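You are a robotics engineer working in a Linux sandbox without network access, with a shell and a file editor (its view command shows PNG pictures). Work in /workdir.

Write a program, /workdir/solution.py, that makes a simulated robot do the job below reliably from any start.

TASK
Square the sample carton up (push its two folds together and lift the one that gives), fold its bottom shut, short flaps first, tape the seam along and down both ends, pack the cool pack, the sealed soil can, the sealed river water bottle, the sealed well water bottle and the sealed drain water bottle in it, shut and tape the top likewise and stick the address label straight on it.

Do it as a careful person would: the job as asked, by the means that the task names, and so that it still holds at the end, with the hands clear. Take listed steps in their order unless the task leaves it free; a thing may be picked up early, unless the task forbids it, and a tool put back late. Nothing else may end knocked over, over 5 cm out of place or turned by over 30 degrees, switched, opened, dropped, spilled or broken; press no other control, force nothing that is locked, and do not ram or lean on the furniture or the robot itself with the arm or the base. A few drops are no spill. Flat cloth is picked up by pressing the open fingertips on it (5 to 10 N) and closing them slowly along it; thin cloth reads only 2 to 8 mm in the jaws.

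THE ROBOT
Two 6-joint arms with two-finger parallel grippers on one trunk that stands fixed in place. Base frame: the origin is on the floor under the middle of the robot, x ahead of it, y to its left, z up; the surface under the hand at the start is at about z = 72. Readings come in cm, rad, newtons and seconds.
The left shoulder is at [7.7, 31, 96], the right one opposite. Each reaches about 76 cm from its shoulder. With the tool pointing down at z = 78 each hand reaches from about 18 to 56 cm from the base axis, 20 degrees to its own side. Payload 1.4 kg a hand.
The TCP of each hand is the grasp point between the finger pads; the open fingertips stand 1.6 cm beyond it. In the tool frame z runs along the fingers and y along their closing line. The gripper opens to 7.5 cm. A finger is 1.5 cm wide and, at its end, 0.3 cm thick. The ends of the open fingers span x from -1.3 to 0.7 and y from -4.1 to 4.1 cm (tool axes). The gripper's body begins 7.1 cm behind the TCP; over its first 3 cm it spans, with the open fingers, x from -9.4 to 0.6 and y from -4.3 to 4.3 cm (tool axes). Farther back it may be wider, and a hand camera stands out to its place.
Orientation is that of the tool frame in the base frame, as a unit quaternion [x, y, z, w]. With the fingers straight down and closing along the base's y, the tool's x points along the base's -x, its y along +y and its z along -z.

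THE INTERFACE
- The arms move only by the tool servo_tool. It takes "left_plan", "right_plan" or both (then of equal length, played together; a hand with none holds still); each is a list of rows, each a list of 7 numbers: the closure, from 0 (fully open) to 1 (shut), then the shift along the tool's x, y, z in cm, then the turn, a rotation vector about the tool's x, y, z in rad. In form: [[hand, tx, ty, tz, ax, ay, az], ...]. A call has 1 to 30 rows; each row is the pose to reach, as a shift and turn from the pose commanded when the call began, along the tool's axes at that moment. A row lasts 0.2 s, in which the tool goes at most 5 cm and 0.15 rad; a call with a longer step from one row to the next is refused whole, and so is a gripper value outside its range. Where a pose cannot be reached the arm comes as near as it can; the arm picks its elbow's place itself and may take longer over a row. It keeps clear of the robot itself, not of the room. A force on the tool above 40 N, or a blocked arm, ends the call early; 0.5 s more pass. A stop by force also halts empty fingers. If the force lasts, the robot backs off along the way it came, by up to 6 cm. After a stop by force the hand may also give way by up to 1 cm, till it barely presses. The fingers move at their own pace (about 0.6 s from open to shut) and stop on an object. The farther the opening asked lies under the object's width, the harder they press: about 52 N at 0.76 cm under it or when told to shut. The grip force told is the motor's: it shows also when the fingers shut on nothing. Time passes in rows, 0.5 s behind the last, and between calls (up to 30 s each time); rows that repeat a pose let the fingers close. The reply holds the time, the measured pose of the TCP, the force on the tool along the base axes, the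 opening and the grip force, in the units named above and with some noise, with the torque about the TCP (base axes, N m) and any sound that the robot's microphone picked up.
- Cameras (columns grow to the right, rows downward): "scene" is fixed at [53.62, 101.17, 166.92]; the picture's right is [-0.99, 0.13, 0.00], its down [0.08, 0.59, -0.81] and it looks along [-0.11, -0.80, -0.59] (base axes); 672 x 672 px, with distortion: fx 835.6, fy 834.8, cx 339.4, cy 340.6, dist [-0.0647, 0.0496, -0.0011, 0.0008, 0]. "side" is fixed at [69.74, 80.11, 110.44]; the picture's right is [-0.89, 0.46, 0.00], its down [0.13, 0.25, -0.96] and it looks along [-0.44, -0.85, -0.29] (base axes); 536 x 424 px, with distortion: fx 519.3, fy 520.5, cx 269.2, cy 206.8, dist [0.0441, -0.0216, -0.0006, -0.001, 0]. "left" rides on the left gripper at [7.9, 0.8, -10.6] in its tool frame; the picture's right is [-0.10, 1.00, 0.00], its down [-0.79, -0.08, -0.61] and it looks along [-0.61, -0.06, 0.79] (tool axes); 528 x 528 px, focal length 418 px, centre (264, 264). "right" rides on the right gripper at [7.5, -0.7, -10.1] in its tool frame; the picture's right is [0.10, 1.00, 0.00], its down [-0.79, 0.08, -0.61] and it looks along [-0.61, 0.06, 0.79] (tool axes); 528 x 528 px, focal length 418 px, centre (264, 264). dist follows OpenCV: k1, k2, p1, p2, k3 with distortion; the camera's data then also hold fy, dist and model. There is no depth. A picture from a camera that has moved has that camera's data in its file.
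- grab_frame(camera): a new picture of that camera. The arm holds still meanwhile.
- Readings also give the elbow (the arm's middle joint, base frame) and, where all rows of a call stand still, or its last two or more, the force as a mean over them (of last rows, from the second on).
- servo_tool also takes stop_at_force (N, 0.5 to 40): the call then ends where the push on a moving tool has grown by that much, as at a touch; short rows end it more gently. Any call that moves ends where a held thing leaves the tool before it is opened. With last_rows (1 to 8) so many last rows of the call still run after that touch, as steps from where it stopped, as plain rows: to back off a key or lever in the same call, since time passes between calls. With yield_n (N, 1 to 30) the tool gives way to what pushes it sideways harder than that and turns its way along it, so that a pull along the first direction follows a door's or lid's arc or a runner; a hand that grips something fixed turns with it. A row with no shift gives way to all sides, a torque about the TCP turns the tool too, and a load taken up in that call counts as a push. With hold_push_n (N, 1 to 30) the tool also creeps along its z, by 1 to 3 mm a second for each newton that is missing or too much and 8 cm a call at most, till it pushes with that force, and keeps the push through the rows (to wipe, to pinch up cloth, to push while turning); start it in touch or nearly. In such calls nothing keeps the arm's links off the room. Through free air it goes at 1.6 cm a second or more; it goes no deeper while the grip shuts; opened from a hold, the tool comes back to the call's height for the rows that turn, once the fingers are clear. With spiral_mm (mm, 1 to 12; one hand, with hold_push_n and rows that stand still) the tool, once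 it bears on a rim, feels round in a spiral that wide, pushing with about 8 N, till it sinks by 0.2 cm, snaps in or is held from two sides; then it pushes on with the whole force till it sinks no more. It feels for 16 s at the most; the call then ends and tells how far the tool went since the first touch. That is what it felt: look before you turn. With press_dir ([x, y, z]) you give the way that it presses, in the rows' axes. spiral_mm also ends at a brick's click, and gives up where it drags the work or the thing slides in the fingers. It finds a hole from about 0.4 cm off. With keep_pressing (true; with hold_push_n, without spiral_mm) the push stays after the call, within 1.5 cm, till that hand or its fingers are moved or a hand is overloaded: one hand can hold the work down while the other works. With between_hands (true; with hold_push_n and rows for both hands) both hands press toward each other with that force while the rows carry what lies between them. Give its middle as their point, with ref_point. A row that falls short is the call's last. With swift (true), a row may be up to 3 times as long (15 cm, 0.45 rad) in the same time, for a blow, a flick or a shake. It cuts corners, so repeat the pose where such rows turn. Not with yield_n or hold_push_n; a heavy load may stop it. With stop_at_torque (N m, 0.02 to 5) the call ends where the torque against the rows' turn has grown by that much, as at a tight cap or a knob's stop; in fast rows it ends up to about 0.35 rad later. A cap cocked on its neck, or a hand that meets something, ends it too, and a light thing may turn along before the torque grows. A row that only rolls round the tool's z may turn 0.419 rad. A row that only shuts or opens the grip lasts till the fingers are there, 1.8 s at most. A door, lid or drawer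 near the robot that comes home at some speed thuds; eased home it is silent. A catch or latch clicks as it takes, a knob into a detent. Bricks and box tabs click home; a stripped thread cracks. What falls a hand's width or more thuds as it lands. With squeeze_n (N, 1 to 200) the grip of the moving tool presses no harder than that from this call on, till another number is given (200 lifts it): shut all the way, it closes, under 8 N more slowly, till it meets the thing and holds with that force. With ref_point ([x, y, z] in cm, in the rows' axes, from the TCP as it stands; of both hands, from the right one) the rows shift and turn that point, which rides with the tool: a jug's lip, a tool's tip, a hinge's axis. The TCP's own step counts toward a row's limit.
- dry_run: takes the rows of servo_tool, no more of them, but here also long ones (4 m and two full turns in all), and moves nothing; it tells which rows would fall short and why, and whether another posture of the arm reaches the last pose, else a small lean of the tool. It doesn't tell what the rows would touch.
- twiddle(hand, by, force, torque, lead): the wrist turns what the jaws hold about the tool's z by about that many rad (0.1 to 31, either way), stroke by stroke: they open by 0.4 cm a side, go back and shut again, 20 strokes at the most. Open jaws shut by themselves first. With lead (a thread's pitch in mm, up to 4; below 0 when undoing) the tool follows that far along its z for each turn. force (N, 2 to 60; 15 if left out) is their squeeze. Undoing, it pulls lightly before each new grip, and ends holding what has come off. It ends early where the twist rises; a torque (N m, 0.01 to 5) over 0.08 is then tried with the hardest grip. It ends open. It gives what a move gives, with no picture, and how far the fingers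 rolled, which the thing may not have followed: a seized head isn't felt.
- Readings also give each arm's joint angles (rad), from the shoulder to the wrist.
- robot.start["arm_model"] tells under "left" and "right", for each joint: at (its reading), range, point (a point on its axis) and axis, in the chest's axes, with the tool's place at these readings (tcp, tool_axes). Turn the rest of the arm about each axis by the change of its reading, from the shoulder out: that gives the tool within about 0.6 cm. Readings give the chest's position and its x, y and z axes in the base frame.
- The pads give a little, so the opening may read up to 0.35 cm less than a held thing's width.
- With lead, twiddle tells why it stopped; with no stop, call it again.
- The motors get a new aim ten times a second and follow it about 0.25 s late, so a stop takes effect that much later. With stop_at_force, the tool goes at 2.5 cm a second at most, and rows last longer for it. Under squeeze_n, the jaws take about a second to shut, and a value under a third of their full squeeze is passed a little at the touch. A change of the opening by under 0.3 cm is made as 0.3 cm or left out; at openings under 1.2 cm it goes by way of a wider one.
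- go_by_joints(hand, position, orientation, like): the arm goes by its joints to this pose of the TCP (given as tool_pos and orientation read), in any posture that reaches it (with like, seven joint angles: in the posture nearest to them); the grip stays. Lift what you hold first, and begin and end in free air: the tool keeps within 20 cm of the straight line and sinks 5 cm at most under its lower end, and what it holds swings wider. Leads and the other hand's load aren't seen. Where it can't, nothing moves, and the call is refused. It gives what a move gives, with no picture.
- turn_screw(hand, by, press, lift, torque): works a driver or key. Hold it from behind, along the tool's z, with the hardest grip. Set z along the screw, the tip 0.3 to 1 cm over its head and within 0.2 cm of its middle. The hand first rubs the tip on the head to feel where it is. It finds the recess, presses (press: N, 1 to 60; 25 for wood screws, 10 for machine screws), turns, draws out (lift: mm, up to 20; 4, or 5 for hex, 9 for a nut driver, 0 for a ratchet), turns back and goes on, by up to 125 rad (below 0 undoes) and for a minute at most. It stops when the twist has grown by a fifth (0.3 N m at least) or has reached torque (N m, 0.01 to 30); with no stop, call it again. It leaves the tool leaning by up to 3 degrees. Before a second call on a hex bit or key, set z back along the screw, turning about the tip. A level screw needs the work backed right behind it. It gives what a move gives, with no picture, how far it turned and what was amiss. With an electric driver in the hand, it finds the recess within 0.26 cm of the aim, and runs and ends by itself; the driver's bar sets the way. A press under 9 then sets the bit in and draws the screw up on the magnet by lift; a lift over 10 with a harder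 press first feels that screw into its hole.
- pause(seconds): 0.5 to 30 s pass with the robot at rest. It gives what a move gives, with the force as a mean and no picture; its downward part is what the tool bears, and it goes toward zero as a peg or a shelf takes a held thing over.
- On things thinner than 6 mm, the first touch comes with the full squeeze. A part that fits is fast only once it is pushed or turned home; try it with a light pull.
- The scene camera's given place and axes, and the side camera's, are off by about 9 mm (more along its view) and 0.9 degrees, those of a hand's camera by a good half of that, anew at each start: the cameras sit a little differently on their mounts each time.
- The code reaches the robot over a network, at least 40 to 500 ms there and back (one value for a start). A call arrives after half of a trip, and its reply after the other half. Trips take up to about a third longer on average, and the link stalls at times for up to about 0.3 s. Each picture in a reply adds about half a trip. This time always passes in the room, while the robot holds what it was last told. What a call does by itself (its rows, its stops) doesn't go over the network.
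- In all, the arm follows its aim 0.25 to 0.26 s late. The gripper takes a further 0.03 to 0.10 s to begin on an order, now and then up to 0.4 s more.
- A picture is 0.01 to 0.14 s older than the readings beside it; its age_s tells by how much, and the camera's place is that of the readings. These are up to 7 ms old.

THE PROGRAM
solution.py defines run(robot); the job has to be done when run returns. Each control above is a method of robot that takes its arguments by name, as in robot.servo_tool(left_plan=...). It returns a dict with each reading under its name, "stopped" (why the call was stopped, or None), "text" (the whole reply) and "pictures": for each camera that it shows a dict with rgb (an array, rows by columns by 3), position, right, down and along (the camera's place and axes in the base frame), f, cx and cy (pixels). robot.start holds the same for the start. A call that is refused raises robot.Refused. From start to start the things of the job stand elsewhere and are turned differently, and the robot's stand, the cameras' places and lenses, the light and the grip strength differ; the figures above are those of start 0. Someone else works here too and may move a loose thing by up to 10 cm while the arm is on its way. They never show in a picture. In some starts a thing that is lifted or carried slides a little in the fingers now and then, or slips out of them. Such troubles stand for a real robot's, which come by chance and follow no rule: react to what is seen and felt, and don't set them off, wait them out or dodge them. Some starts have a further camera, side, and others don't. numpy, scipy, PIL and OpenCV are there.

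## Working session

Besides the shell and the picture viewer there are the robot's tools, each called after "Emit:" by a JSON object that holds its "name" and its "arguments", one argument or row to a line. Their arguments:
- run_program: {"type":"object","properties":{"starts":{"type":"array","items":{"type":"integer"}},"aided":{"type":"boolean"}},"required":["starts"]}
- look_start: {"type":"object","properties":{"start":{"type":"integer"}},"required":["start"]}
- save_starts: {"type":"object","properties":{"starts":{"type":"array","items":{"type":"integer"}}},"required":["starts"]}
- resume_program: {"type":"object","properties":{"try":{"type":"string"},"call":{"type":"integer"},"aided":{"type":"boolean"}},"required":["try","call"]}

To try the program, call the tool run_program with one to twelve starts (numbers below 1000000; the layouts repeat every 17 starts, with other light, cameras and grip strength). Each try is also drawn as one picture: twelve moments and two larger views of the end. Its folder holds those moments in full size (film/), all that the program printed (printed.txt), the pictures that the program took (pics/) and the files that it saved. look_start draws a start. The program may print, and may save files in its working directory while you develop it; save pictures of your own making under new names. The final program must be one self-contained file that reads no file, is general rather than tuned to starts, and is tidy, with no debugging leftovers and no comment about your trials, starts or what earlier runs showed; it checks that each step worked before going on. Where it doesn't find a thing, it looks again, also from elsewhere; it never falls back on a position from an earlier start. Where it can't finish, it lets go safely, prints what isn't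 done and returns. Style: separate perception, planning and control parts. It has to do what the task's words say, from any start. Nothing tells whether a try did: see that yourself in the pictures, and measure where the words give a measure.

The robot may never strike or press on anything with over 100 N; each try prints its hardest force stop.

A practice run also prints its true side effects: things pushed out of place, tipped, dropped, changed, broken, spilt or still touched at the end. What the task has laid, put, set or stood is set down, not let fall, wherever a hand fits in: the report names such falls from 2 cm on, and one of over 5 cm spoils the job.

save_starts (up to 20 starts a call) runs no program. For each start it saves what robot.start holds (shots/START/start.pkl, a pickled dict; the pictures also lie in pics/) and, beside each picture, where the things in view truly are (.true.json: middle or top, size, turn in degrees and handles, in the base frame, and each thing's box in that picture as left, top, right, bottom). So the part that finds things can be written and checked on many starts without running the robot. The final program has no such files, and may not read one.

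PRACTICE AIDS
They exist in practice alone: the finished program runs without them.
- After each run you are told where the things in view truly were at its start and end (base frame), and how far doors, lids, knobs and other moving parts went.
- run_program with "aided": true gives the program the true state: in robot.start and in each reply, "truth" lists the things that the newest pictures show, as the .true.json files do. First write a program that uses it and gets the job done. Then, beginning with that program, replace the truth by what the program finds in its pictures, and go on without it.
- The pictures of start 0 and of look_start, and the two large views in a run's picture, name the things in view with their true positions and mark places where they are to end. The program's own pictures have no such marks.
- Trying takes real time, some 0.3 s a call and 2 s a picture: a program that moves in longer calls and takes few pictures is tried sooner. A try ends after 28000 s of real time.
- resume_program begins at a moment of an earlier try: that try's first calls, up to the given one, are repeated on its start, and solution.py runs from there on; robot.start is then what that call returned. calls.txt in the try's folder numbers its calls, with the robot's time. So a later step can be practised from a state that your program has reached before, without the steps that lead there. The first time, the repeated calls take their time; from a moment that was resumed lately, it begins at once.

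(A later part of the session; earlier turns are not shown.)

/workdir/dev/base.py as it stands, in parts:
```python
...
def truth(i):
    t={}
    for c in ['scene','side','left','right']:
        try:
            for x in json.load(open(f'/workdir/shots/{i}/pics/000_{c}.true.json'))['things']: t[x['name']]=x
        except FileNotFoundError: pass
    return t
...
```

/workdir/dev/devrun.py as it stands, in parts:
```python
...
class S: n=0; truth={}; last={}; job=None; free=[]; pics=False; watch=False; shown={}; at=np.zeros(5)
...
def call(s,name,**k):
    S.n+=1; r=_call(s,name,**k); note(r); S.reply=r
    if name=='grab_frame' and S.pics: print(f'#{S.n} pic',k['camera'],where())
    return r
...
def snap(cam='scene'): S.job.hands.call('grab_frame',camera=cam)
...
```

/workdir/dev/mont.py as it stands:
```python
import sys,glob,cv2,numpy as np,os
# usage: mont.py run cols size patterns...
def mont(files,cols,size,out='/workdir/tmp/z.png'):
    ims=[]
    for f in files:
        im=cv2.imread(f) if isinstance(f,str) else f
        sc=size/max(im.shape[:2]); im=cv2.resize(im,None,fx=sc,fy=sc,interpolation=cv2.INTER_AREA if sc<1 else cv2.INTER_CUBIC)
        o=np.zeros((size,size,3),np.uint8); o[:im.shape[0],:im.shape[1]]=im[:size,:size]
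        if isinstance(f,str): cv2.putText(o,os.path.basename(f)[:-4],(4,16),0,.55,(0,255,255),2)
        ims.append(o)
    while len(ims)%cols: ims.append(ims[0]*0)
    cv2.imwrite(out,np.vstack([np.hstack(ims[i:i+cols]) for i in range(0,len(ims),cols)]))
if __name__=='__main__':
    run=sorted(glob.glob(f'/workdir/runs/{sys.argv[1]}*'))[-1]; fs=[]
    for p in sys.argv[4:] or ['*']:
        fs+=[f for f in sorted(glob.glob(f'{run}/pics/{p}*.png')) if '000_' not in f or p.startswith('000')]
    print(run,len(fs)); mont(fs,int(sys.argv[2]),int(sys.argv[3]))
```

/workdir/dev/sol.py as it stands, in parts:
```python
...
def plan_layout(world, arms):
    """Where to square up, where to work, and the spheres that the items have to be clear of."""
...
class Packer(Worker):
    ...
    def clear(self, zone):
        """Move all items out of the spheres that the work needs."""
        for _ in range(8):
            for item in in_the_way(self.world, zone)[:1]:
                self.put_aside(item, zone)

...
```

View /workdir/runs/075_start0/film.png

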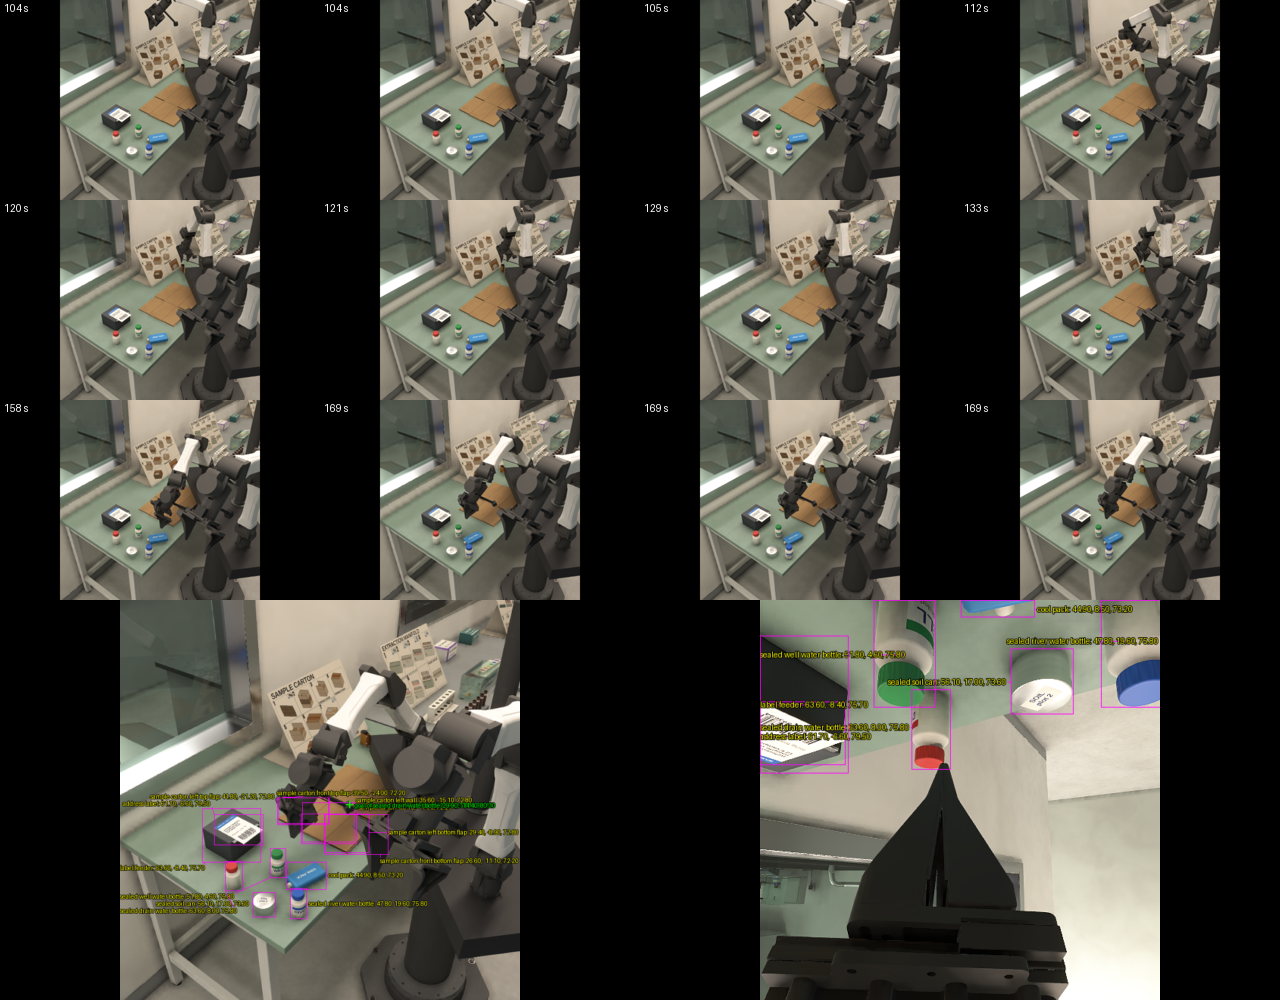

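```bash
cd /workdir/dev; cat > todo.py <<'EOF'
from devrun import *
def main(j):
    w=j.world; H=j.hands
    j.flat,j.work,j.zone=plan_layout(w,j.arms)
    t=j.take_item
    def take(c):
        print('carry',c.item.name,c.hand,c.dip,c.shift,c.turned,c.foot,c.set_head); r=t(c); snap(c.hand); snap('side'); print(S.truth[c.item.name]['centre'],S.truth[c.item.name]['tilt'],H.reading[c.hand+'_grasp_force']); H.call('pause',seconds=3); snap(c.hand); print(S.truth[c.item.name]['centre'],S.truth[c.item.name]['tilt']); return r
    j.take_item=take
    try: j.clear(j.zone)
    finally: del j.take_item
EOF
```

```text
(no output)
```

Emit:
{"name": "resume_program", "arguments": {
  "try": "075_start0",
  "call": 57,
  "aided": true
}}

```text
start 0: the program ran to its end; ended at 226 s after 34 calls; force stops 0; side effects: none; picture: runs/076_start0/film.png
truly, at the start (base frame, cm): sample carton middle [33.1, -17.5, 72.2], turned -135.0 degrees; cool pack middle [42.3, 8.6, 73.2], turned 6.0 degrees; sample carton inside top [29.9, -14.4, 80.3], turned -135.0 degrees; sealed soil can middle [56.1, 17.0, 73.6], turned 168.0 degrees; sealed river water bottle middle [47.8, 19.6, 75.8], turned -160.0 degrees; sealed well water bottle middle [51.8, 4.6, 75.8], turned -162.0 degrees; sealed drain water bottle middle [63.6, 8.0, 75.8], turned 31.0 degrees; address label middle [61.7, -6.6, 79.5], turned -135.0 degrees; sample carton left top flap middle [41.8, -21.2, 72.8], turned to 0.0 degrees (shut 90.0, open 0.0); sample carton front top flap middle [39.5, -24.0, 72.2], turned to 0.0 degrees (shut 90.0, open 0.0); sample carton left wall middle [35.6, -15.1, 72.8], turned to 2.0 degrees (shut 90.0, open 0.0); sample carton back top flap middle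 [28.2, -35.3, 73.1], turned to 0.0 degrees (shut 90.0, open 0.0); sample carton left bottom flap middle [29.4, -8.9, 72.8], turned to 0.0 degrees (shut 90.0, open 0.0); sample carton back wall middle [21.8, -28.8, 73.1], turned to 178.0 degrees (shut 90.0, open 0.0); sample carton front bottom flap middle [26.6, -11.1, 72.2], turned to 0.0 degrees (shut 90.0, open 0.0); sample carton back bottom flap middle [15.3, -22.4, 73.1], turned to 0.0 degrees (shut 90.0, open 0.0)
truly, at the end (base frame, cm): sample carton middle [33.1, -17.5, 72.2], turned -135.0 degrees; cool pack middle [64.6, -33.7, 73.2], turned 41.0 degrees; sample carton inside top [29.9, -14.4, 80.3], turned -135.0 degrees; sealed soil can middle [56.1, 17.0, 73.6], turned 168.0 degrees; sealed river water bottle middle [47.8, 19.6, 75.8], turned -160.0 degrees; sealed well water bottle middle [55.9, 8.8, 75.8], turned -162.0 degrees; sealed drain water bottle middle [63.6, 8.0, 75.8], turned 31.0 degrees; address label middle [61.7, -6.6, 79.5], turned -135.0 degrees; label feeder middle [63.6, -8.4, 75.7], turned -135.0 degrees; sample carton left wall middle [35.6, -15.1, 72.8], turned to 2.0 degrees (shut 90.0, open 0.0); sample carton left bottom flap middle [29.4, -8.9, 72.8], turned to 0.0 degrees (shut 90.0, open 0.0); sample carton left top flap middle [41.8, -21.2, 72.8], turned to 0.0 degrees (shut 90.0, open 0.0); carton leaflet middle [31.6, -64.1, 85.3], turned -135.0 degrees; sample carton front bottom flap middle [26.6, -11.1, 72.2], turned to 0.0 degrees (shut 90.0, open 0.0); sample carton front top flap middle [39.5, -24.0, 72.2], turned to 0.0 degrees (shut 90.0, open 0.0); sample carton back top flap middle [28.2, -35.3, 73.1], turned to 0.0 degrees (shut 90.0, open 0.0)
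truly, parts that move: sample carton left top flap turns from 90 (shut) to 0 (open) degrees: 0 at the start, 0 to 0 on the way, 0 at the end; sample carton front top flap turns from 90 (shut) to 0 (open) degrees: 0 at the start, 0 to 0 on the way, 0 at the end; sample carton left wall turns from 90 (shut) to 0 (open) degrees: 2 at the start, 2 to 2 on the way, 2 at the end; sample carton back top flap turns from 90 (shut) to 0 (open) degrees: 0 at the start, 0 to 0 on the way, 0 at the end; sample carton left bottom flap turns from 90 (shut) to 0 (open) degrees: 0 at the start, 0 to 0 on the way, 0 at the end; sample carton back wall turns from 90 (shut) to 0 (open) degrees: 178 at the start, 178 to 178 on the way, 178 at the end; sample carton front bottom flap turns from 90 (shut) to 0 (open) degrees: 0 at the start, 0 to 0 on the way, 0 at the end; sample carton back bottom flap turns from 90 (shut) to 0 (open) degrees: 0 at the start, 0 to 0 on the way, 0 at the end
```

```bash
cd /workdir; cat runs/076_start0/log.txt | cut -c1-200; rm -f tmp/z.png; python3 dev/mont.py 076_start0 4 330 | tail -1
```

```text
resume (np.float64(0.0522015325445587), '/workdir/runs/075_start0/state/57.pkl', 57)
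carry cool pack right 56 0.0 0.0 [ 64. -34.  72.] 40
#58 take_item:2264 R 39,8,81 e1.6,-1.8,0.8 a2 g7.0 
#59 take_item:2264 R 39,8,81 e0.1,-0.0,-0.1 a0 g7.0 
#61 take_item:2273 R 42,9,73 e-0.1,0.1,0.2 a0 g7.0 
#62 take_item:2275 R 42,9,73 e0.0,0.3,0.3 a0 g5.2 
#63 take_item:2279 R 42,9,82 e0.0,-0.2,-0.5 a0 g5.2 
[42.2, 8.5, 81.3] 1 52.2
[42.2, 8.5, 81.4] 1
#68 set_item:2286 R 64,-27,84 e-0.1,0.0,0.3 a1 g5.2 
#69 set_item:2286 R 64,-34,82 e0.1,-0.0,0.6 a1 g5.2 
#70 set_item:2287 R 64,-34,74 e0.1,-0.1,0.4 a0 g5.2 
#71 set_item:2291 R 64,-34,72 e0.1,-0.1,0.3 a0 g5.2 
#72 set_item:2296 R 64,-34,73 e-0.1,-0.1,-0.2 a0 g5.2 
#73 set_item:2297 R 64,-34,73 e-0.2,-0.1,-0.1 a0 g6.9 
#74 set_item:2299 R 62,-36,81 e-0.1,0.1,-0.5 a0 g6.9 
carry well water bottle left 110 0.0 219.99999993942333 [56.  8. 72.] 220
#75 park:2100 R 37,-51,111 e0.1,0.1,-0.0 a0 g6.9 
#76 take_item:2264 L 53,11,90 e-0.1,-0.3,-0.1 a0 g4.8 
#77 take_item:2264 L 50,3,87 e0.0,0.1,0.0 a0 g4.8 
#79 take_item:2273 L 52,4,78 e0.2,0.1,0.1 a0 g4.8 
#80 take_item:2275 L 52,4,78 e0.2,0.2,-0.0 a0 g2.9 
#81 take_item:2279 L 52,4,87 e0.1,0.3,-0.3 a1 g2.9 
[51.7, 4.8, 84.4] 1 51.6
[51.7, 4.7, 84.5] 1
#86 set_item:2286 L 56,8,87 e-0.0,0.4,0.3 a0 g2.9 
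#87 set_item:2287 L 56,8,79 e0.0,0.2,0.1 a1 g2.9 
#88 set_item:2291 L 56,8,78 e0.0,0.2,0.2 a0 g2.9 
#89 set_item:2296 L 56,8,78 e0.0,0.2,-0.1 a0 g2.9 
#90 set_item:2297 L 56,8,78 e-0.2,0.3,-0.1 a1 g4.8 
#91 set_item:2299 L 55,7,87 e-0.2,0.3,-0.8 a1 g4.8 
== checkpoint 91 end t=226
/workdir/runs/076_start0 9
```

View /workdir/tmp/z.png

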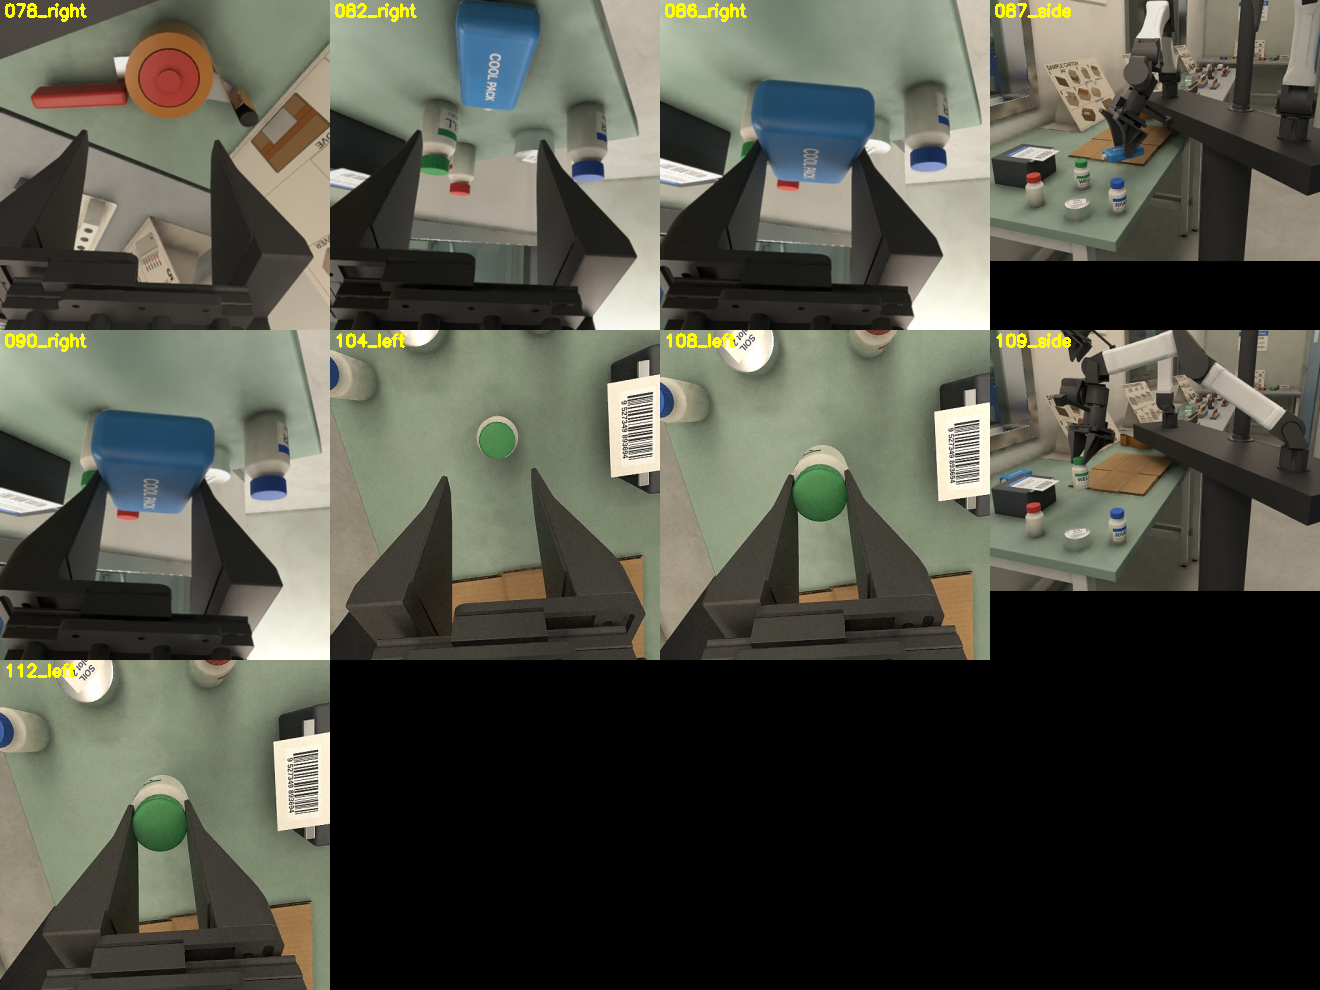

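```bash
cd /workdir/dev; cp todo_main.py todo.py; cat > lq <<'EOF'
#!/bin/bash
# quiet log: hide uneventful single-hand moves
grep -v "^#[^|]*e-\?0\.[0-9],-\?0\.[0-9],-\?0\.[0-9] a[0-3] g[0-9.]* $" /workdir/runs/$1/log.txt | cut -c1-${3:-190} | tail -${2:-100}
EOF
chmod +x lq
```

```text
(no output)
```

Emit:
{"name": "resume_program", "arguments": {
  "try": "076_start0",
  "call": 91,
  "aided": true
}}

```text
start 0: the program ran to its end; ended at 394 s after 61 calls; force stops 0; side effects: none; picture: runs/077_start0/film.png
truly, at the start (base frame, cm): sample carton middle [33.1, -17.5, 72.2], turned -135.0 degrees; cool pack middle [42.3, 8.6, 73.2], turned 6.0 degrees; sample carton inside top [29.9, -14.4, 80.3], turned -135.0 degrees; sealed soil can middle [56.1, 17.0, 73.6], turned 168.0 degrees; sealed river water bottle middle [47.8, 19.6, 75.8], turned -160.0 degrees; sealed well water bottle middle [51.8, 4.6, 75.8], turned -162.0 degrees; sealed drain water bottle middle [63.6, 8.0, 75.8], turned 31.0 degrees; address label middle [61.7, -6.6, 79.5], turned -135.0 degrees; sample carton left top flap middle [41.8, -21.2, 72.8], turned to 0.0 degrees (shut 90.0, open 0.0); sample carton front top flap middle [39.5, -24.0, 72.2], turned to 0.0 degrees (shut 90.0, open 0.0); sample carton left wall middle [35.6, -15.1, 72.8], turned to 2.0 degrees (shut 90.0, open 0.0); sample carton back top flap middle [28.2, -35.3, 73.1], turned to 0.0 degrees (shut 90.0, open 0.0); sample carton left bottom flap middle [29.4, -8.9, 72.8], turned to 0.0 degrees (shut 90.0, open 0.0); sample carton back wall middle [21.8, -28.8, 73.1], turned to 178.0 degrees (shut 90.0, open 0.0); sample carton front bottom flap middle [26.6, -11.1, 72.2], turned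 to 0.0 degrees (shut 90.0, open 0.0); sample carton back bottom flap middle [15.3, -22.4, 73.1], turned to 0.0 degrees (shut 90.0, open 0.0)
truly, at the end (base frame, cm): sample carton middle [31.3, -22.2, 72.2], turned -72.0 degrees; cool pack middle [64.6, -33.7, 73.2], turned 41.0 degrees; sample carton inside top [27.1, -23.6, 80.3], turned -72.0 degrees; sealed soil can middle [56.1, 17.0, 73.6], turned 168.0 degrees; sealed river water bottle middle [47.8, 19.6, 75.8], turned -160.0 degrees; sealed well water bottle middle [48.0, 13.6, 75.8], turned -166.0 degrees; sealed drain water bottle middle [63.6, 8.0, 75.8], turned 31.0 degrees; address label middle [61.7, -6.6, 79.5], turned -135.0 degrees; sample carton back wall middle [34.4, -31.5, 85.2], turned to 127.9 degrees (shut 90.0, open 0.0); sample carton back bottom flap middle [25.7, -34.4, 85.2], turned to -0.5 degrees (shut 90.0, open 0.0); sample carton left wall middle [29.2, -15.8, 78.8], turned to 52.1 degrees (shut 90.0, open 0.0); sample carton left bottom flap middle [20.9, -18.6, 78.8], turned to 0.4 degrees (shut 90.0, open 0.0); sample carton back top flap middle [43.1, -28.7, 85.2], turned to -0.6 degrees (shut 90.0, open 0.0); sample carton left top flap middle [37.5, -13.0, 78.8], turned to -1.0 degrees (shut 90.0, open 0.0); sample carton front bottom flap middle [22.6, -25.1, 72.3], turned to 1.1 degrees (shut 90.0, open 0.0); sample carton right wall middle [36.5, -37.9, 78.6], turned to 52.1 degrees (shut 90.0, open 0.0)
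truly, parts that move: sample carton left top flap turns from 90 (shut) to 0 (open) degrees: 0 at the start, -1.1 to 0.2 on the way, -1 at the end; sample carton front top flap turns from 90 (shut) to 0 (open) degrees: 0 at the start, 0 to 0.6 on the way, 0.6 at the end; sample carton left wall turns from 90 (shut) to 0 (open) degrees: 2 at the start, 2 to 121.7 on the way, 52.1 at the end; sample carton back top flap turns from 90 (shut) to 0 (open) degrees: 0 at the start, -1.1 to 0.5 on the way, -0.6 at the end; sample carton left bottom flap turns from 90 (shut) to 0 (open) degrees: 0 at the start, 0 to 0.5 on the way, 0.4 at the end; sample carton back wall turns from 90 (shut) to 0 (open) degrees: 178 at the start, 58.3 to 178 on the way, 127.9 at the end; sample carton front bottom flap turns from 90 (shut) to 0 (open) degrees: 0 at the start, -0.1 to 1.1 on the way, 1.1 at the end; sample carton back bottom flap turns from 90 (shut) to 0 (open) degrees: 0 at the start, -10 to 0 on the way, -0.5 at the end
ABORT   File "/workdir/dev/todo.py", line 18, in stand
    def stand(): j.stand_up(); j.find_box(15,8); boxerr()
                               ~~~~~~~~~~^^^^^^
  File "/workdir/dev/sol.py", line 2245, in find_box
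    raise Setback('the carton is not to be seen as expected')
sol.Setback: the carton is not to be seen as expected
```

```bash
cd /workdir; dev/lq 077_start0 400 | grep -v "^   T " | tail -75
```

```text
resume (np.float64(1.43222379536161), '/workdir/runs/076_start0/state/91.pkl', 91)
F [ 41.5 -14.  -75. ] W [ 42. -12. -60.]
   off leafl[-1.  -0.2 -1. ] addre[-0.7 -0.4 -0.4] tape [-0.7 -0.   2. ] carto[-0.7 -0.3 -0.6] cool [-0.6 -0.3 -1. ] soil [-0.4 -0.5  0. ] river[-0.3 -0.4  0. ] well [6.5 0.9 0. ] drain[-0.6
== checkpoint 94 clear t=249
#95 approach:2109 L 32,-4,78 e-1.1,0.2,-1.1 a2 g0.0 
#100 slide_flat:2364 L 32,-4,74 e-1.2,0.3,-1.0 a2 g0.0 | R 31,-34,74 e0.4,0.2,-0.1 a1 g0.0 
#101 slide_flat:2365 L 32,-4,73 e-1.2,0.3,0.2 a2 g0.0 F0,0,-4 | R 31,-34,73 e0.3,0.4,0.2 a1 g0.0 F0,0,-4 
#102 slide_flat:2366 L 27,-0,73 e-0.3,-1.0,0.2 a2 g0.0 F-0,-2,-4 | R 53,-15,73 e0.9,0.4,0.2 a2 g0.0 F1,2,-4 
#103 slide_flat:2368 L 27,-0,80 e-0.9,0.1,-0.8 a2 g0.0 | R 53,-15,80 e0.1,0.3,-0.2 a1 g0.0 
   off leafl[-1.  -0.2 -1. ] addre[-0.7 -0.4 -0.4] tape [-0.7 -0.   2. ] carto[-0.8 -0.2 -0.4] cool [-0.6 -0.3 -1. ] soil [-0.4 -0.5  0. ] river[-0.3 -0.4  0. ] well [ 7.2 -1.9  0. ] drain[-
(0.9283509254455566, np.float64(0.8217522658610272))
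== checkpoint 106 slide t=280
#107 approach:2109 L 37,8,76 e-1.0,0.4,-1.1 a3 g0.0 
#112 square_up:2399 L 37,7,73 e-1.1,0.3,-1.0 a2 g0.0 | R 47,-35,73 e0.4,0.2,0.3 a0 g0.0 
#113 square_up:2400 L 37,7,71 e-1.0,0.3,0.6 a3 g0.0 | R 47,-35,71 e0.5,0.1,0.6 a0 g0.0 
#114 square_up:2402 L 36,7,72 e-0.1,0.0,0.4 a1 g0.0 | R 47,-35,73 e0.3,0.3,-0.2 a0 g0.0 
#125 pop_open:2381 R 46,-30,75 e0.2,0.1,-0.3 a1 g0.0 F-1,5,0 
#126 pop_open:2383 R 45,-27,82 e0.0,0.8,0.5 a2 g0.0 F-2,9,-3 
#127 square_up:2410 R 41,-9,87 e-0.1,-0.0,-0.6 a1 g0.0 F-1,3,-3 
#129 square_up:2413 L 36,11,84 e-0.5,0.1,-1.0 a2 g0.0 | R 47,-33,91 e1.9,-0.3,-0.4 a5 g0.0 
   box  [ 40.4  -5.5 -76.9  44.8   8.2   0.3   0.2   0.2] err [-0.9 -0.4  0.1 -3.3  8.2  0.3  0.2  0.2] (np.float64(0.8051575931232091), 2)
== checkpoint 132 square t=344
#139 stand_up:2428 R 44,-13,96 e1.8,-0.3,2.6 a6 g0.3 
#150 look_at:2136 L 32,6,119 e0.5,-0.3,-1.1 a3 g7.5 
ABORT   File "/workdir/dev/todo.py", line 18, in stand
    def stand(): j.stand_up(); j.find_box(15,8); boxerr()
                               ~~~~~~~~~~^^^^^^
  File "/workdir/dev/sol.py", line 2245, in find_box
    raise Setback('the carton is not to be seen as expected')
sol.Setback: the carton is not to be seen as expected

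== checkpoint 152 end t=392
```

```bash
cd /workdir; sed -n 1,8p runs/077_start0/log.txt | cut -c1-300; grep -n "checkpoint 132" -A26 runs/077_start0/log.txt | cut -c1-200; head -5 runs/076_start0/calls.txt; tail -5 runs/076_start0/calls.txt; head -3 runs/077_start0/calls.txt; tail -2 runs/076_start0/state/index.txt
```

```text
resume (np.float64(1.43222379536161), '/workdir/runs/076_start0/state/91.pkl', 91)
F [ 41.5 -14.  -75. ] W [ 42. -12. -60.]
#92 park:2100 L 41,49,109 e0.3,-0.2,-0.8 a2 g4.8 
#93 park:2100 L 37,51,111 e0.4,-0.4,-0.5 a2 g4.8 
   off leafl[-1.  -0.2 -1. ] addre[-0.7 -0.4 -0.4] tape [-0.7 -0.   2. ] carto[-0.7 -0.3 -0.6] cool [-0.6 -0.3 -1. ] soil [-0.4 -0.5  0. ] river[-0.3 -0.4  0. ] well [6.5 0.9 0. ] drain[-0.6 -0.5  0. ]
== checkpoint 94 clear t=249
#95 approach:2109 L 32,-4,78 e-1.1,0.2,-1.1 a2 g0.0 
#96 approach:2109 R 31,-34,78 e0.4,0.0,-0.0 a1 g0.0 
49:== checkpoint 132 square t=344
50-#133 approach:2109 R 30,-16,91 e0.2,0.1,0.0 a1 g6.9 
51-#136 stand_up:2424 R 48,-12,96 e0.0,0.4,-0.1 a1 g2.3 
52-   T [44.1, -4.7, 80.7] yaw -75 tilt 43 | Bw=130 Lw=50 Rw=50
53-#137 stand_up:2424 R 50,-12,97 e0.1,0.3,-0.1 a1 g1.7 
54-   T [44.7, -4.6, 81.4] yaw -74 tilt 47 |
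55-#138 stand_up:2425 R 50,-12,97 e0.5,0.4,0.1 a1 g0.3 
56-   T [44.2, -4.2, 81.9] yaw -75 tilt 50 | Bb=-7 Bw=132 Lw=48 Rw=48
57-#139 stand_up:2428 R 44,-13,96 e1.8,-0.3,2.6 a6 g0.3 
58-   T [36.5, -12.2, 83.9] yaw -61 tilt 61 | Bb=-10 Bw=125 Lw=55 Rw=55
59-#140 stand_up:2429 R 44,-13,96 e0.8,0.1,0.5 a2 g2.0 
60-   T [36.9, -12.8, 83.0] yaw -59 tilt 57 | Bb=-1 Bw=121 Lw=59 Rw=59
61-#141 stand_up:2431 R 48,-11,102 e-0.1,0.3,-0.2 a1 g3.5 
62-   T [39.6, -12.7, 83.3] yaw -58 tilt 59 | Bw=116 Lw=64 Rw=64
63-#143 look_at:2136 R 29,-15,108 e0.1,-0.1,0.0 a1 g7.5 
64-   T [31.3, -22.2, 72.2] yaw -72 tilt 0 | Bw=128 Lw=52
65-#144 look_at:2136 R 23,-17,113 e0.1,0.0,0.0 a1 g7.5 
66-#146 look_at:2136 L 27,5,117 e0.2,-0.3,-0.7 a1 g7.5 
67-#148 look_at:2136 R 27,-14,114 e0.2,0.1,-0.1 a1 g7.5 
68-#150 look_at:2136 L 32,6,119 e0.5,-0.3,-1.1 a3 g7.5 
69-ABORT   File "/workdir/dev/todo.py", line 18, in stand
70-    def stand(): j.stand_up(); j.find_box(15,8); boxerr()
71-                               ~~~~~~~~~~^^^^^^
72-  File "/workdir/dev/sol.py", line 2245, in find_box
73-    raise Setback('the carton is not to be seen as expected')
74-sol.Setback: the carton is not to be seen as expected
75-
1 6.1 s servo_tool
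2 6.4 s grab_frame
3 11.6 s servo_tool
4 11.9 s grab_frame
5 14.5 s servo_tool
87 219.0 s servo_tool
88 221.5 s servo_tool
89 222.7 s servo_tool
90 224.3 s servo_tool
91 226.2 s servo_tool
1 6.1 s servo_tool
2 6.4 s grab_frame
3 11.6 s servo_tool
91 11.309999999999999 54.45 7.06 88.04 36.46 -50.93 112.39 0.928 0.323 0.171 -0.077 0.263 0.901 -0.114 0.326
```

View /workdir/runs/077_start0/film.png

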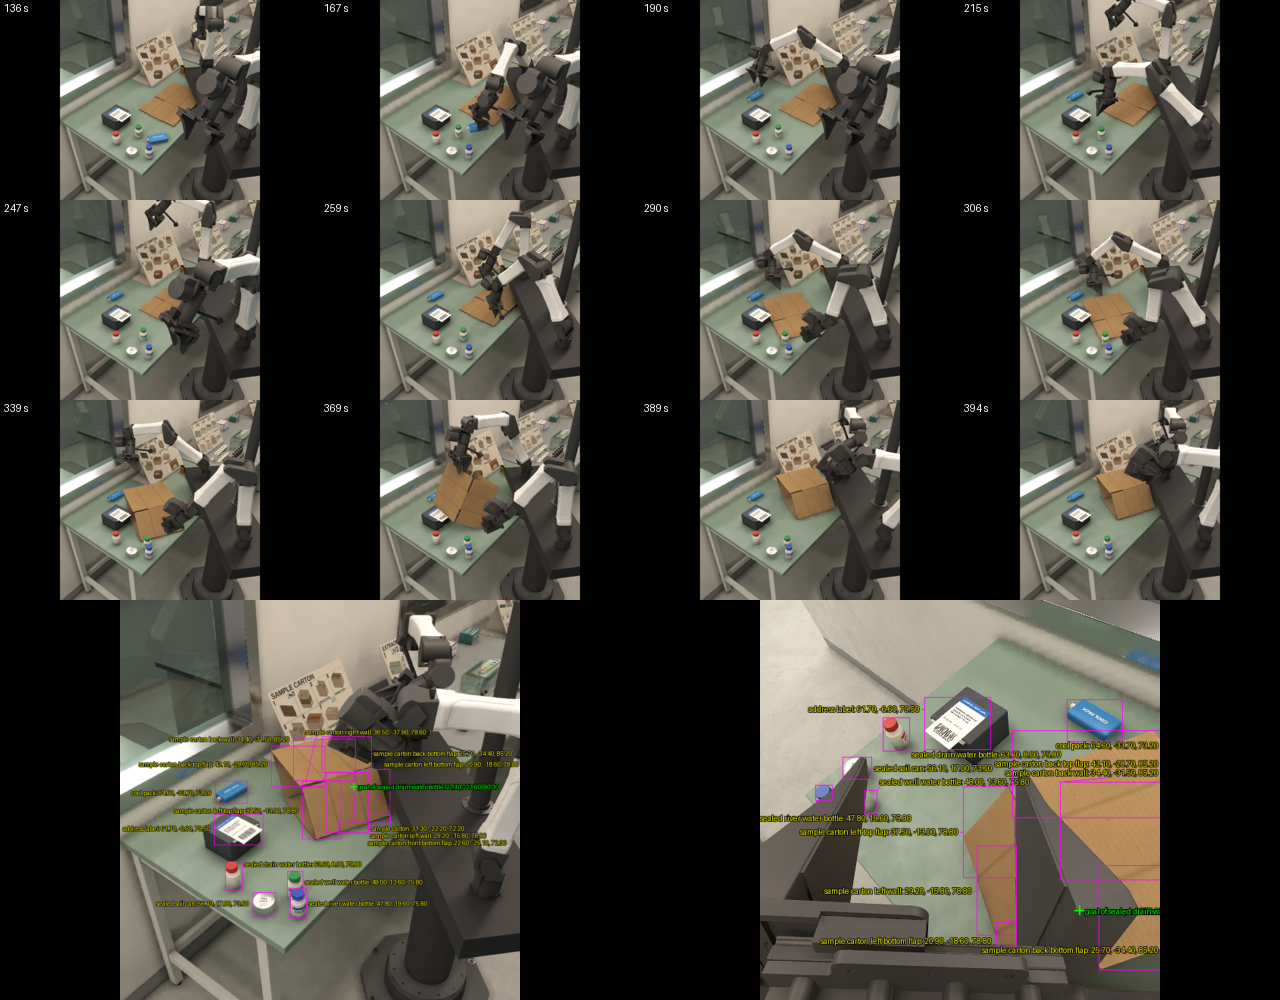

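```bash
cd /workdir; wc -l src/*.py; cat dev/todo.py; ls runs | tail -5
```

```text
   219 src/a_geometry.py
   128 src/b_robot.py
   249 src/b_things.py
   195 src/c_control.py
   423 src/d_perception.py
   171 src/e_planning.py
   282 src/f_motions.py
    75 src/g_gun.py
   183 src/g_layout.py
   136 src/h_items.py
   194 src/j_worker.py
    80 src/k_items.py
   112 src/l_erect.py
   128 src/m_fold.py
   115 src/n_tape.py
     4 src/z_job.py
  2694 total
from devrun import *
def step(j,name,fn):
    if name in j.did: return
    fn(); j.did.append(name); checkpoint(name)
def things(j): print('   off',*[f'{t.name[:5]}{off(t)}' for t in j.world.things() if isinstance(t,Thing)])
def main(j):
    w=j.world
    if not hasattr(j,'did'): j.did=['survey'] if w.table else []; w.packed=[]; w.items[0].reach=3.2; [setattr(i,'reach',0) for i in w.items[1:]]; j.__dict__.pop('pictures',0); w.gun_home=None; j.work=None
    step(j,'survey',j.survey)
    def gun(): print('staged',j.stage_gun(),w.gun.place.numbers,w.gun_home.numbers); things(j)
    step(j,'gun',gun)
    def plan(): j.flat,j.work,j.zone=plan_layout(w,j.arms); print('F',j.flat.moved(8).numbers,'W',j.work.numbers); j.clear(j.zone); j.park(*HANDS); snap(); things(j)
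    step(j,'clear',plan)
    def slide(): j.slide_flat(j.flat); things(j); print(j.scores['carton'])
    step(j,'slide',slide)
    def square(): S.watch=True; j.square_up(); j.find_box(15,3); boxerr()
    step(j,'square',square)
    def stand(): j.stand_up(); j.find_box(15,8); boxerr()
    step(j,'stand',stand)
    def hold(): j.hold_square(); snap(); boxerr()
    step(j,'hold',hold)
    S.watch=True
    def shorts(): j.fold_first_shorts(); j.find_box(4,10); boxerr()
    step(j,'shorts',shorts)
    def longs(): j.fold_longs(); j.find_box(2,10); boxerr()
    step(j,'longs',longs)
    def gun2(): print('staged',j.stage_gun(),w.gun.place.numbers); things(j)
    step(j,'gun2',gun2)
    def shut(): j.shut_longs(); snap(); j.find_box(2,2,(RIGHT,)); boxerr()
    step(j,'shut',shut)
    def take(): j.take_gun(); snap(); things(j)
    step(j,'take',take)
073_start0
074_start0
075_start0
076_start0
077_start0
```

```bash
cd /workdir; cat src/l_erect.py
```

```text
class Erector(Packer):
    """From the flat carton to the square tube, standing bottom up."""

    def style(self, motion, subject, **conditions):
        """The best style for a motion among the things as they stand."""
        solids = self.world.solids(self.world.carton)
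        (style,), (room,) = motion.rate(self.arms[motion.hand], subject, solids, **conditions)
        if room < -1:
            raise Setback('no room for the hand')
        return style

    def way(self, motion, subject, **conditions):
        return motion.way(subject, *self.style(motion, subject, **conditions))

    def slide_flat(self, goal):
        """Slide the flat carton to a place under a fingertip of each hand."""
        hands, world, flat = self.hands, self.world, self.world.carton
        for _ in range(5):
            if flat.place.moved(8).distance(goal.moved(8)) < 1.2 and abs(wrap(flat.place.yaw - goal.yaw)) < 4:
                return
            path, ways = slide_path(world, goal), None
            for count in (9, 5) if path else ():
                ways = ways or plan_slide(world, self.arms, path[:count], world.solids(flat))
            if not ways:
                raise Setback('no way to slide the carton')
            self.approach(**{hand: way[0].raised(5) for hand, way in ways.items()})
            self.confirm(flat, *HANDS)
            hands.move(**{hand: way[0].raised(1.2) for hand, way in ways.items()})
            hands.move(CREEP, ramp=0.7, **{hand: [way[0], way[0].pushing(-4 * Z)] for hand, way in ways.items()})
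            hands.move(1.2, **{hand: [b.pushing(2.2 * unit(b.pos - a.pos + 1e-6) - 4 * Z) for a, b in zip(way, way[1:])]
                               for hand, way in ways.items()})
            hands.move(**{hand: [way[-1], way[-1].raised(7)] for hand, way in ways.items()})
            flat.place = path[len(ways[LEFT]) - 1]
            self.find(flat)

    def pop_open(self, flat, start):
        """Press the right fold against the left fingertip and lift it. Returns the carton's place if it gave.

        Only a push near the seam between the two layers opens the carton; a lower one clamps it shut.
        """
        hands = self.hands
        hands.skim(RIGHT, start, -8 * flat.u)
        touch = Target.tip(hands.pose(RIGHT).point(), start.rot)
        flat, lifted = flat.moved(flat.local(touch.point())[0] - 0.2 - FLAT_ENDS[1]), touch.raised(2.5)
        hands.move(0.5, right=[touch.pushing(-3 * flat.u), lifted.pushing(-5 * flat.u)])
        if hands.lag(RIGHT) @ flat.u > -1.2:
            hands.move(0.6, right=[lifted.pushing(-16 * flat.u), prising(flat, 22, start.rot),
                                           prising(flat, 38, start.rot)])
            if norm(hands.pose(RIGHT).point() - flat.at(FLAT_ENDS[0])) < 38.1:
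                return flat
            hands.move(0.6, right=[lifted.pushing(-3 * flat.u), touch.pushing(-3 * flat.u)])
        else:
            hands.move(0.6, right=lifted.shifted(2 * flat.u))
        hands.move(0.6, right=touch.shifted(2 * flat.u + 0.5 * Z))
        return None

    def square_up(self):
        """Push the flat carton's folds together and lift the right one, till the tube stays open."""
        hands, flat = self.hands, self.world.carton.place
        stop, lift = self.way(STOP_FOLD, flat), self.way(LIFT_FOLD, flat)
        self.approach(left=stop[0], right=lift[0])
        self.confirm(self.world.carton, *HANDS)
        hands.move(1.0, left=stop[1].raised(1.3), right=lift[1].raised(1.3))
        hands.move(CREEP, left=stop[1].raised(-0.6), right=lift[1].raised(-0.6))
        floor, rot = hands.pose(RIGHT).point()[2], lift[0].rot
        hands.move(CREEP, left=stop[1].shifted(hands.lag(LEFT) - 0.9 * Z), right=lift[1].raised(floor - TABLE_Z + 1.2))
        for height in (0.84, 0.98, 0.7, 0.9, 0.6):
            opened = self.pop_open(flat, Target.tip([*hands.targets[RIGHT].point()[:2], floor + height], rot))
            if opened:
                break
        else:
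            raise Setback('the fold does not give')
        self.world.carton = Box(opened, TUBE_SHEAR, lying=True)
        hands.move(1.0, right=[prising(opened, angle, rot) for angle in range(50, 111, 15)])
        back = [(angle, 15.9) for angle in range(100, 49, -10)] + [(42, 17.5), (40, 21)]
        hands.move(1.0, right=[Target.tip(fold_arc(opened, *stop), rot) for stop in back])
        hands.move(left=[stop[1].raised(2), stop[0].raised(8).shifted(-3 * flat.u)],
                   right=Target.tip(fold_arc(opened, 45, 27), rot))

    def stand_up(self):
        """Lift the lying tube by a bottom flap and stand it on its top flaps at the work place."""
        hands, lying = self.hands, self.world.carton
        _, hand, (dip, skew, roll), standing = plan_raising(self.world, self.arms, lying, self.work,
                                                            self.world.solids(lying))
        fork, foot = fork_flap(lying, dip, skew, roll), lying_like(standing)
        self.approach(**{hand: fork[0]})
        self.confirm_box(hand)
        hands.move(1.2, **{hand: fork[1:]})
        hands.grip(hand, 0)
        if hands.gap(hand) < 0.12:
            raise Setback('the flap is not in the fingers')
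        hands.move(1.5, 5, **{hand: carry_tube(lying, standing, skew, roll)})
        hands.grip(hand, 2.0)
        upright = raised_flap(foot, 88, 72, skew, roll).opened(3.5)
        hands.move(1.0, **{hand: [upright, upright.raised(FORK_DEPTH + 3)]})
        self.world.carton = standing

    def hold_square(self):
        """Pinch both short flaps, shear the tube far beyond square and hold it square at the work place."""
        hands, box = self.hands, self.world.carton
        self.approach(**{hand: pinch_end(box, hand).opened(5).raised(6) for hand in HANDS})
        self.confirm_box(*HANDS)
        hands.move(1.2, **{hand: pinch_end(box, hand).opened(5) for hand in HANDS})
        hands.move(rest=4, **{hand: pinch_end(box, hand) for hand in HANDS})
        if min(map(hands.gap, HANDS)) < 0.12:
            raise Setback('a short flap is not in the fingers')
        stages = [box.at(box.place.toward(self.work, 0.5), (box.shear + 90) / 2)] + [
            box.at(self.work.moved(yaw=yaw), shear) for yaw, shear in ((0, 90), (-26, 144), (-4, 98), (0, 92))]
        hands.move(1.2, 5, **{hand: [pinch_end(stage, hand) for stage in stages] for hand in HANDS})
        self.world.carton = box.at(self.work, 90)
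```

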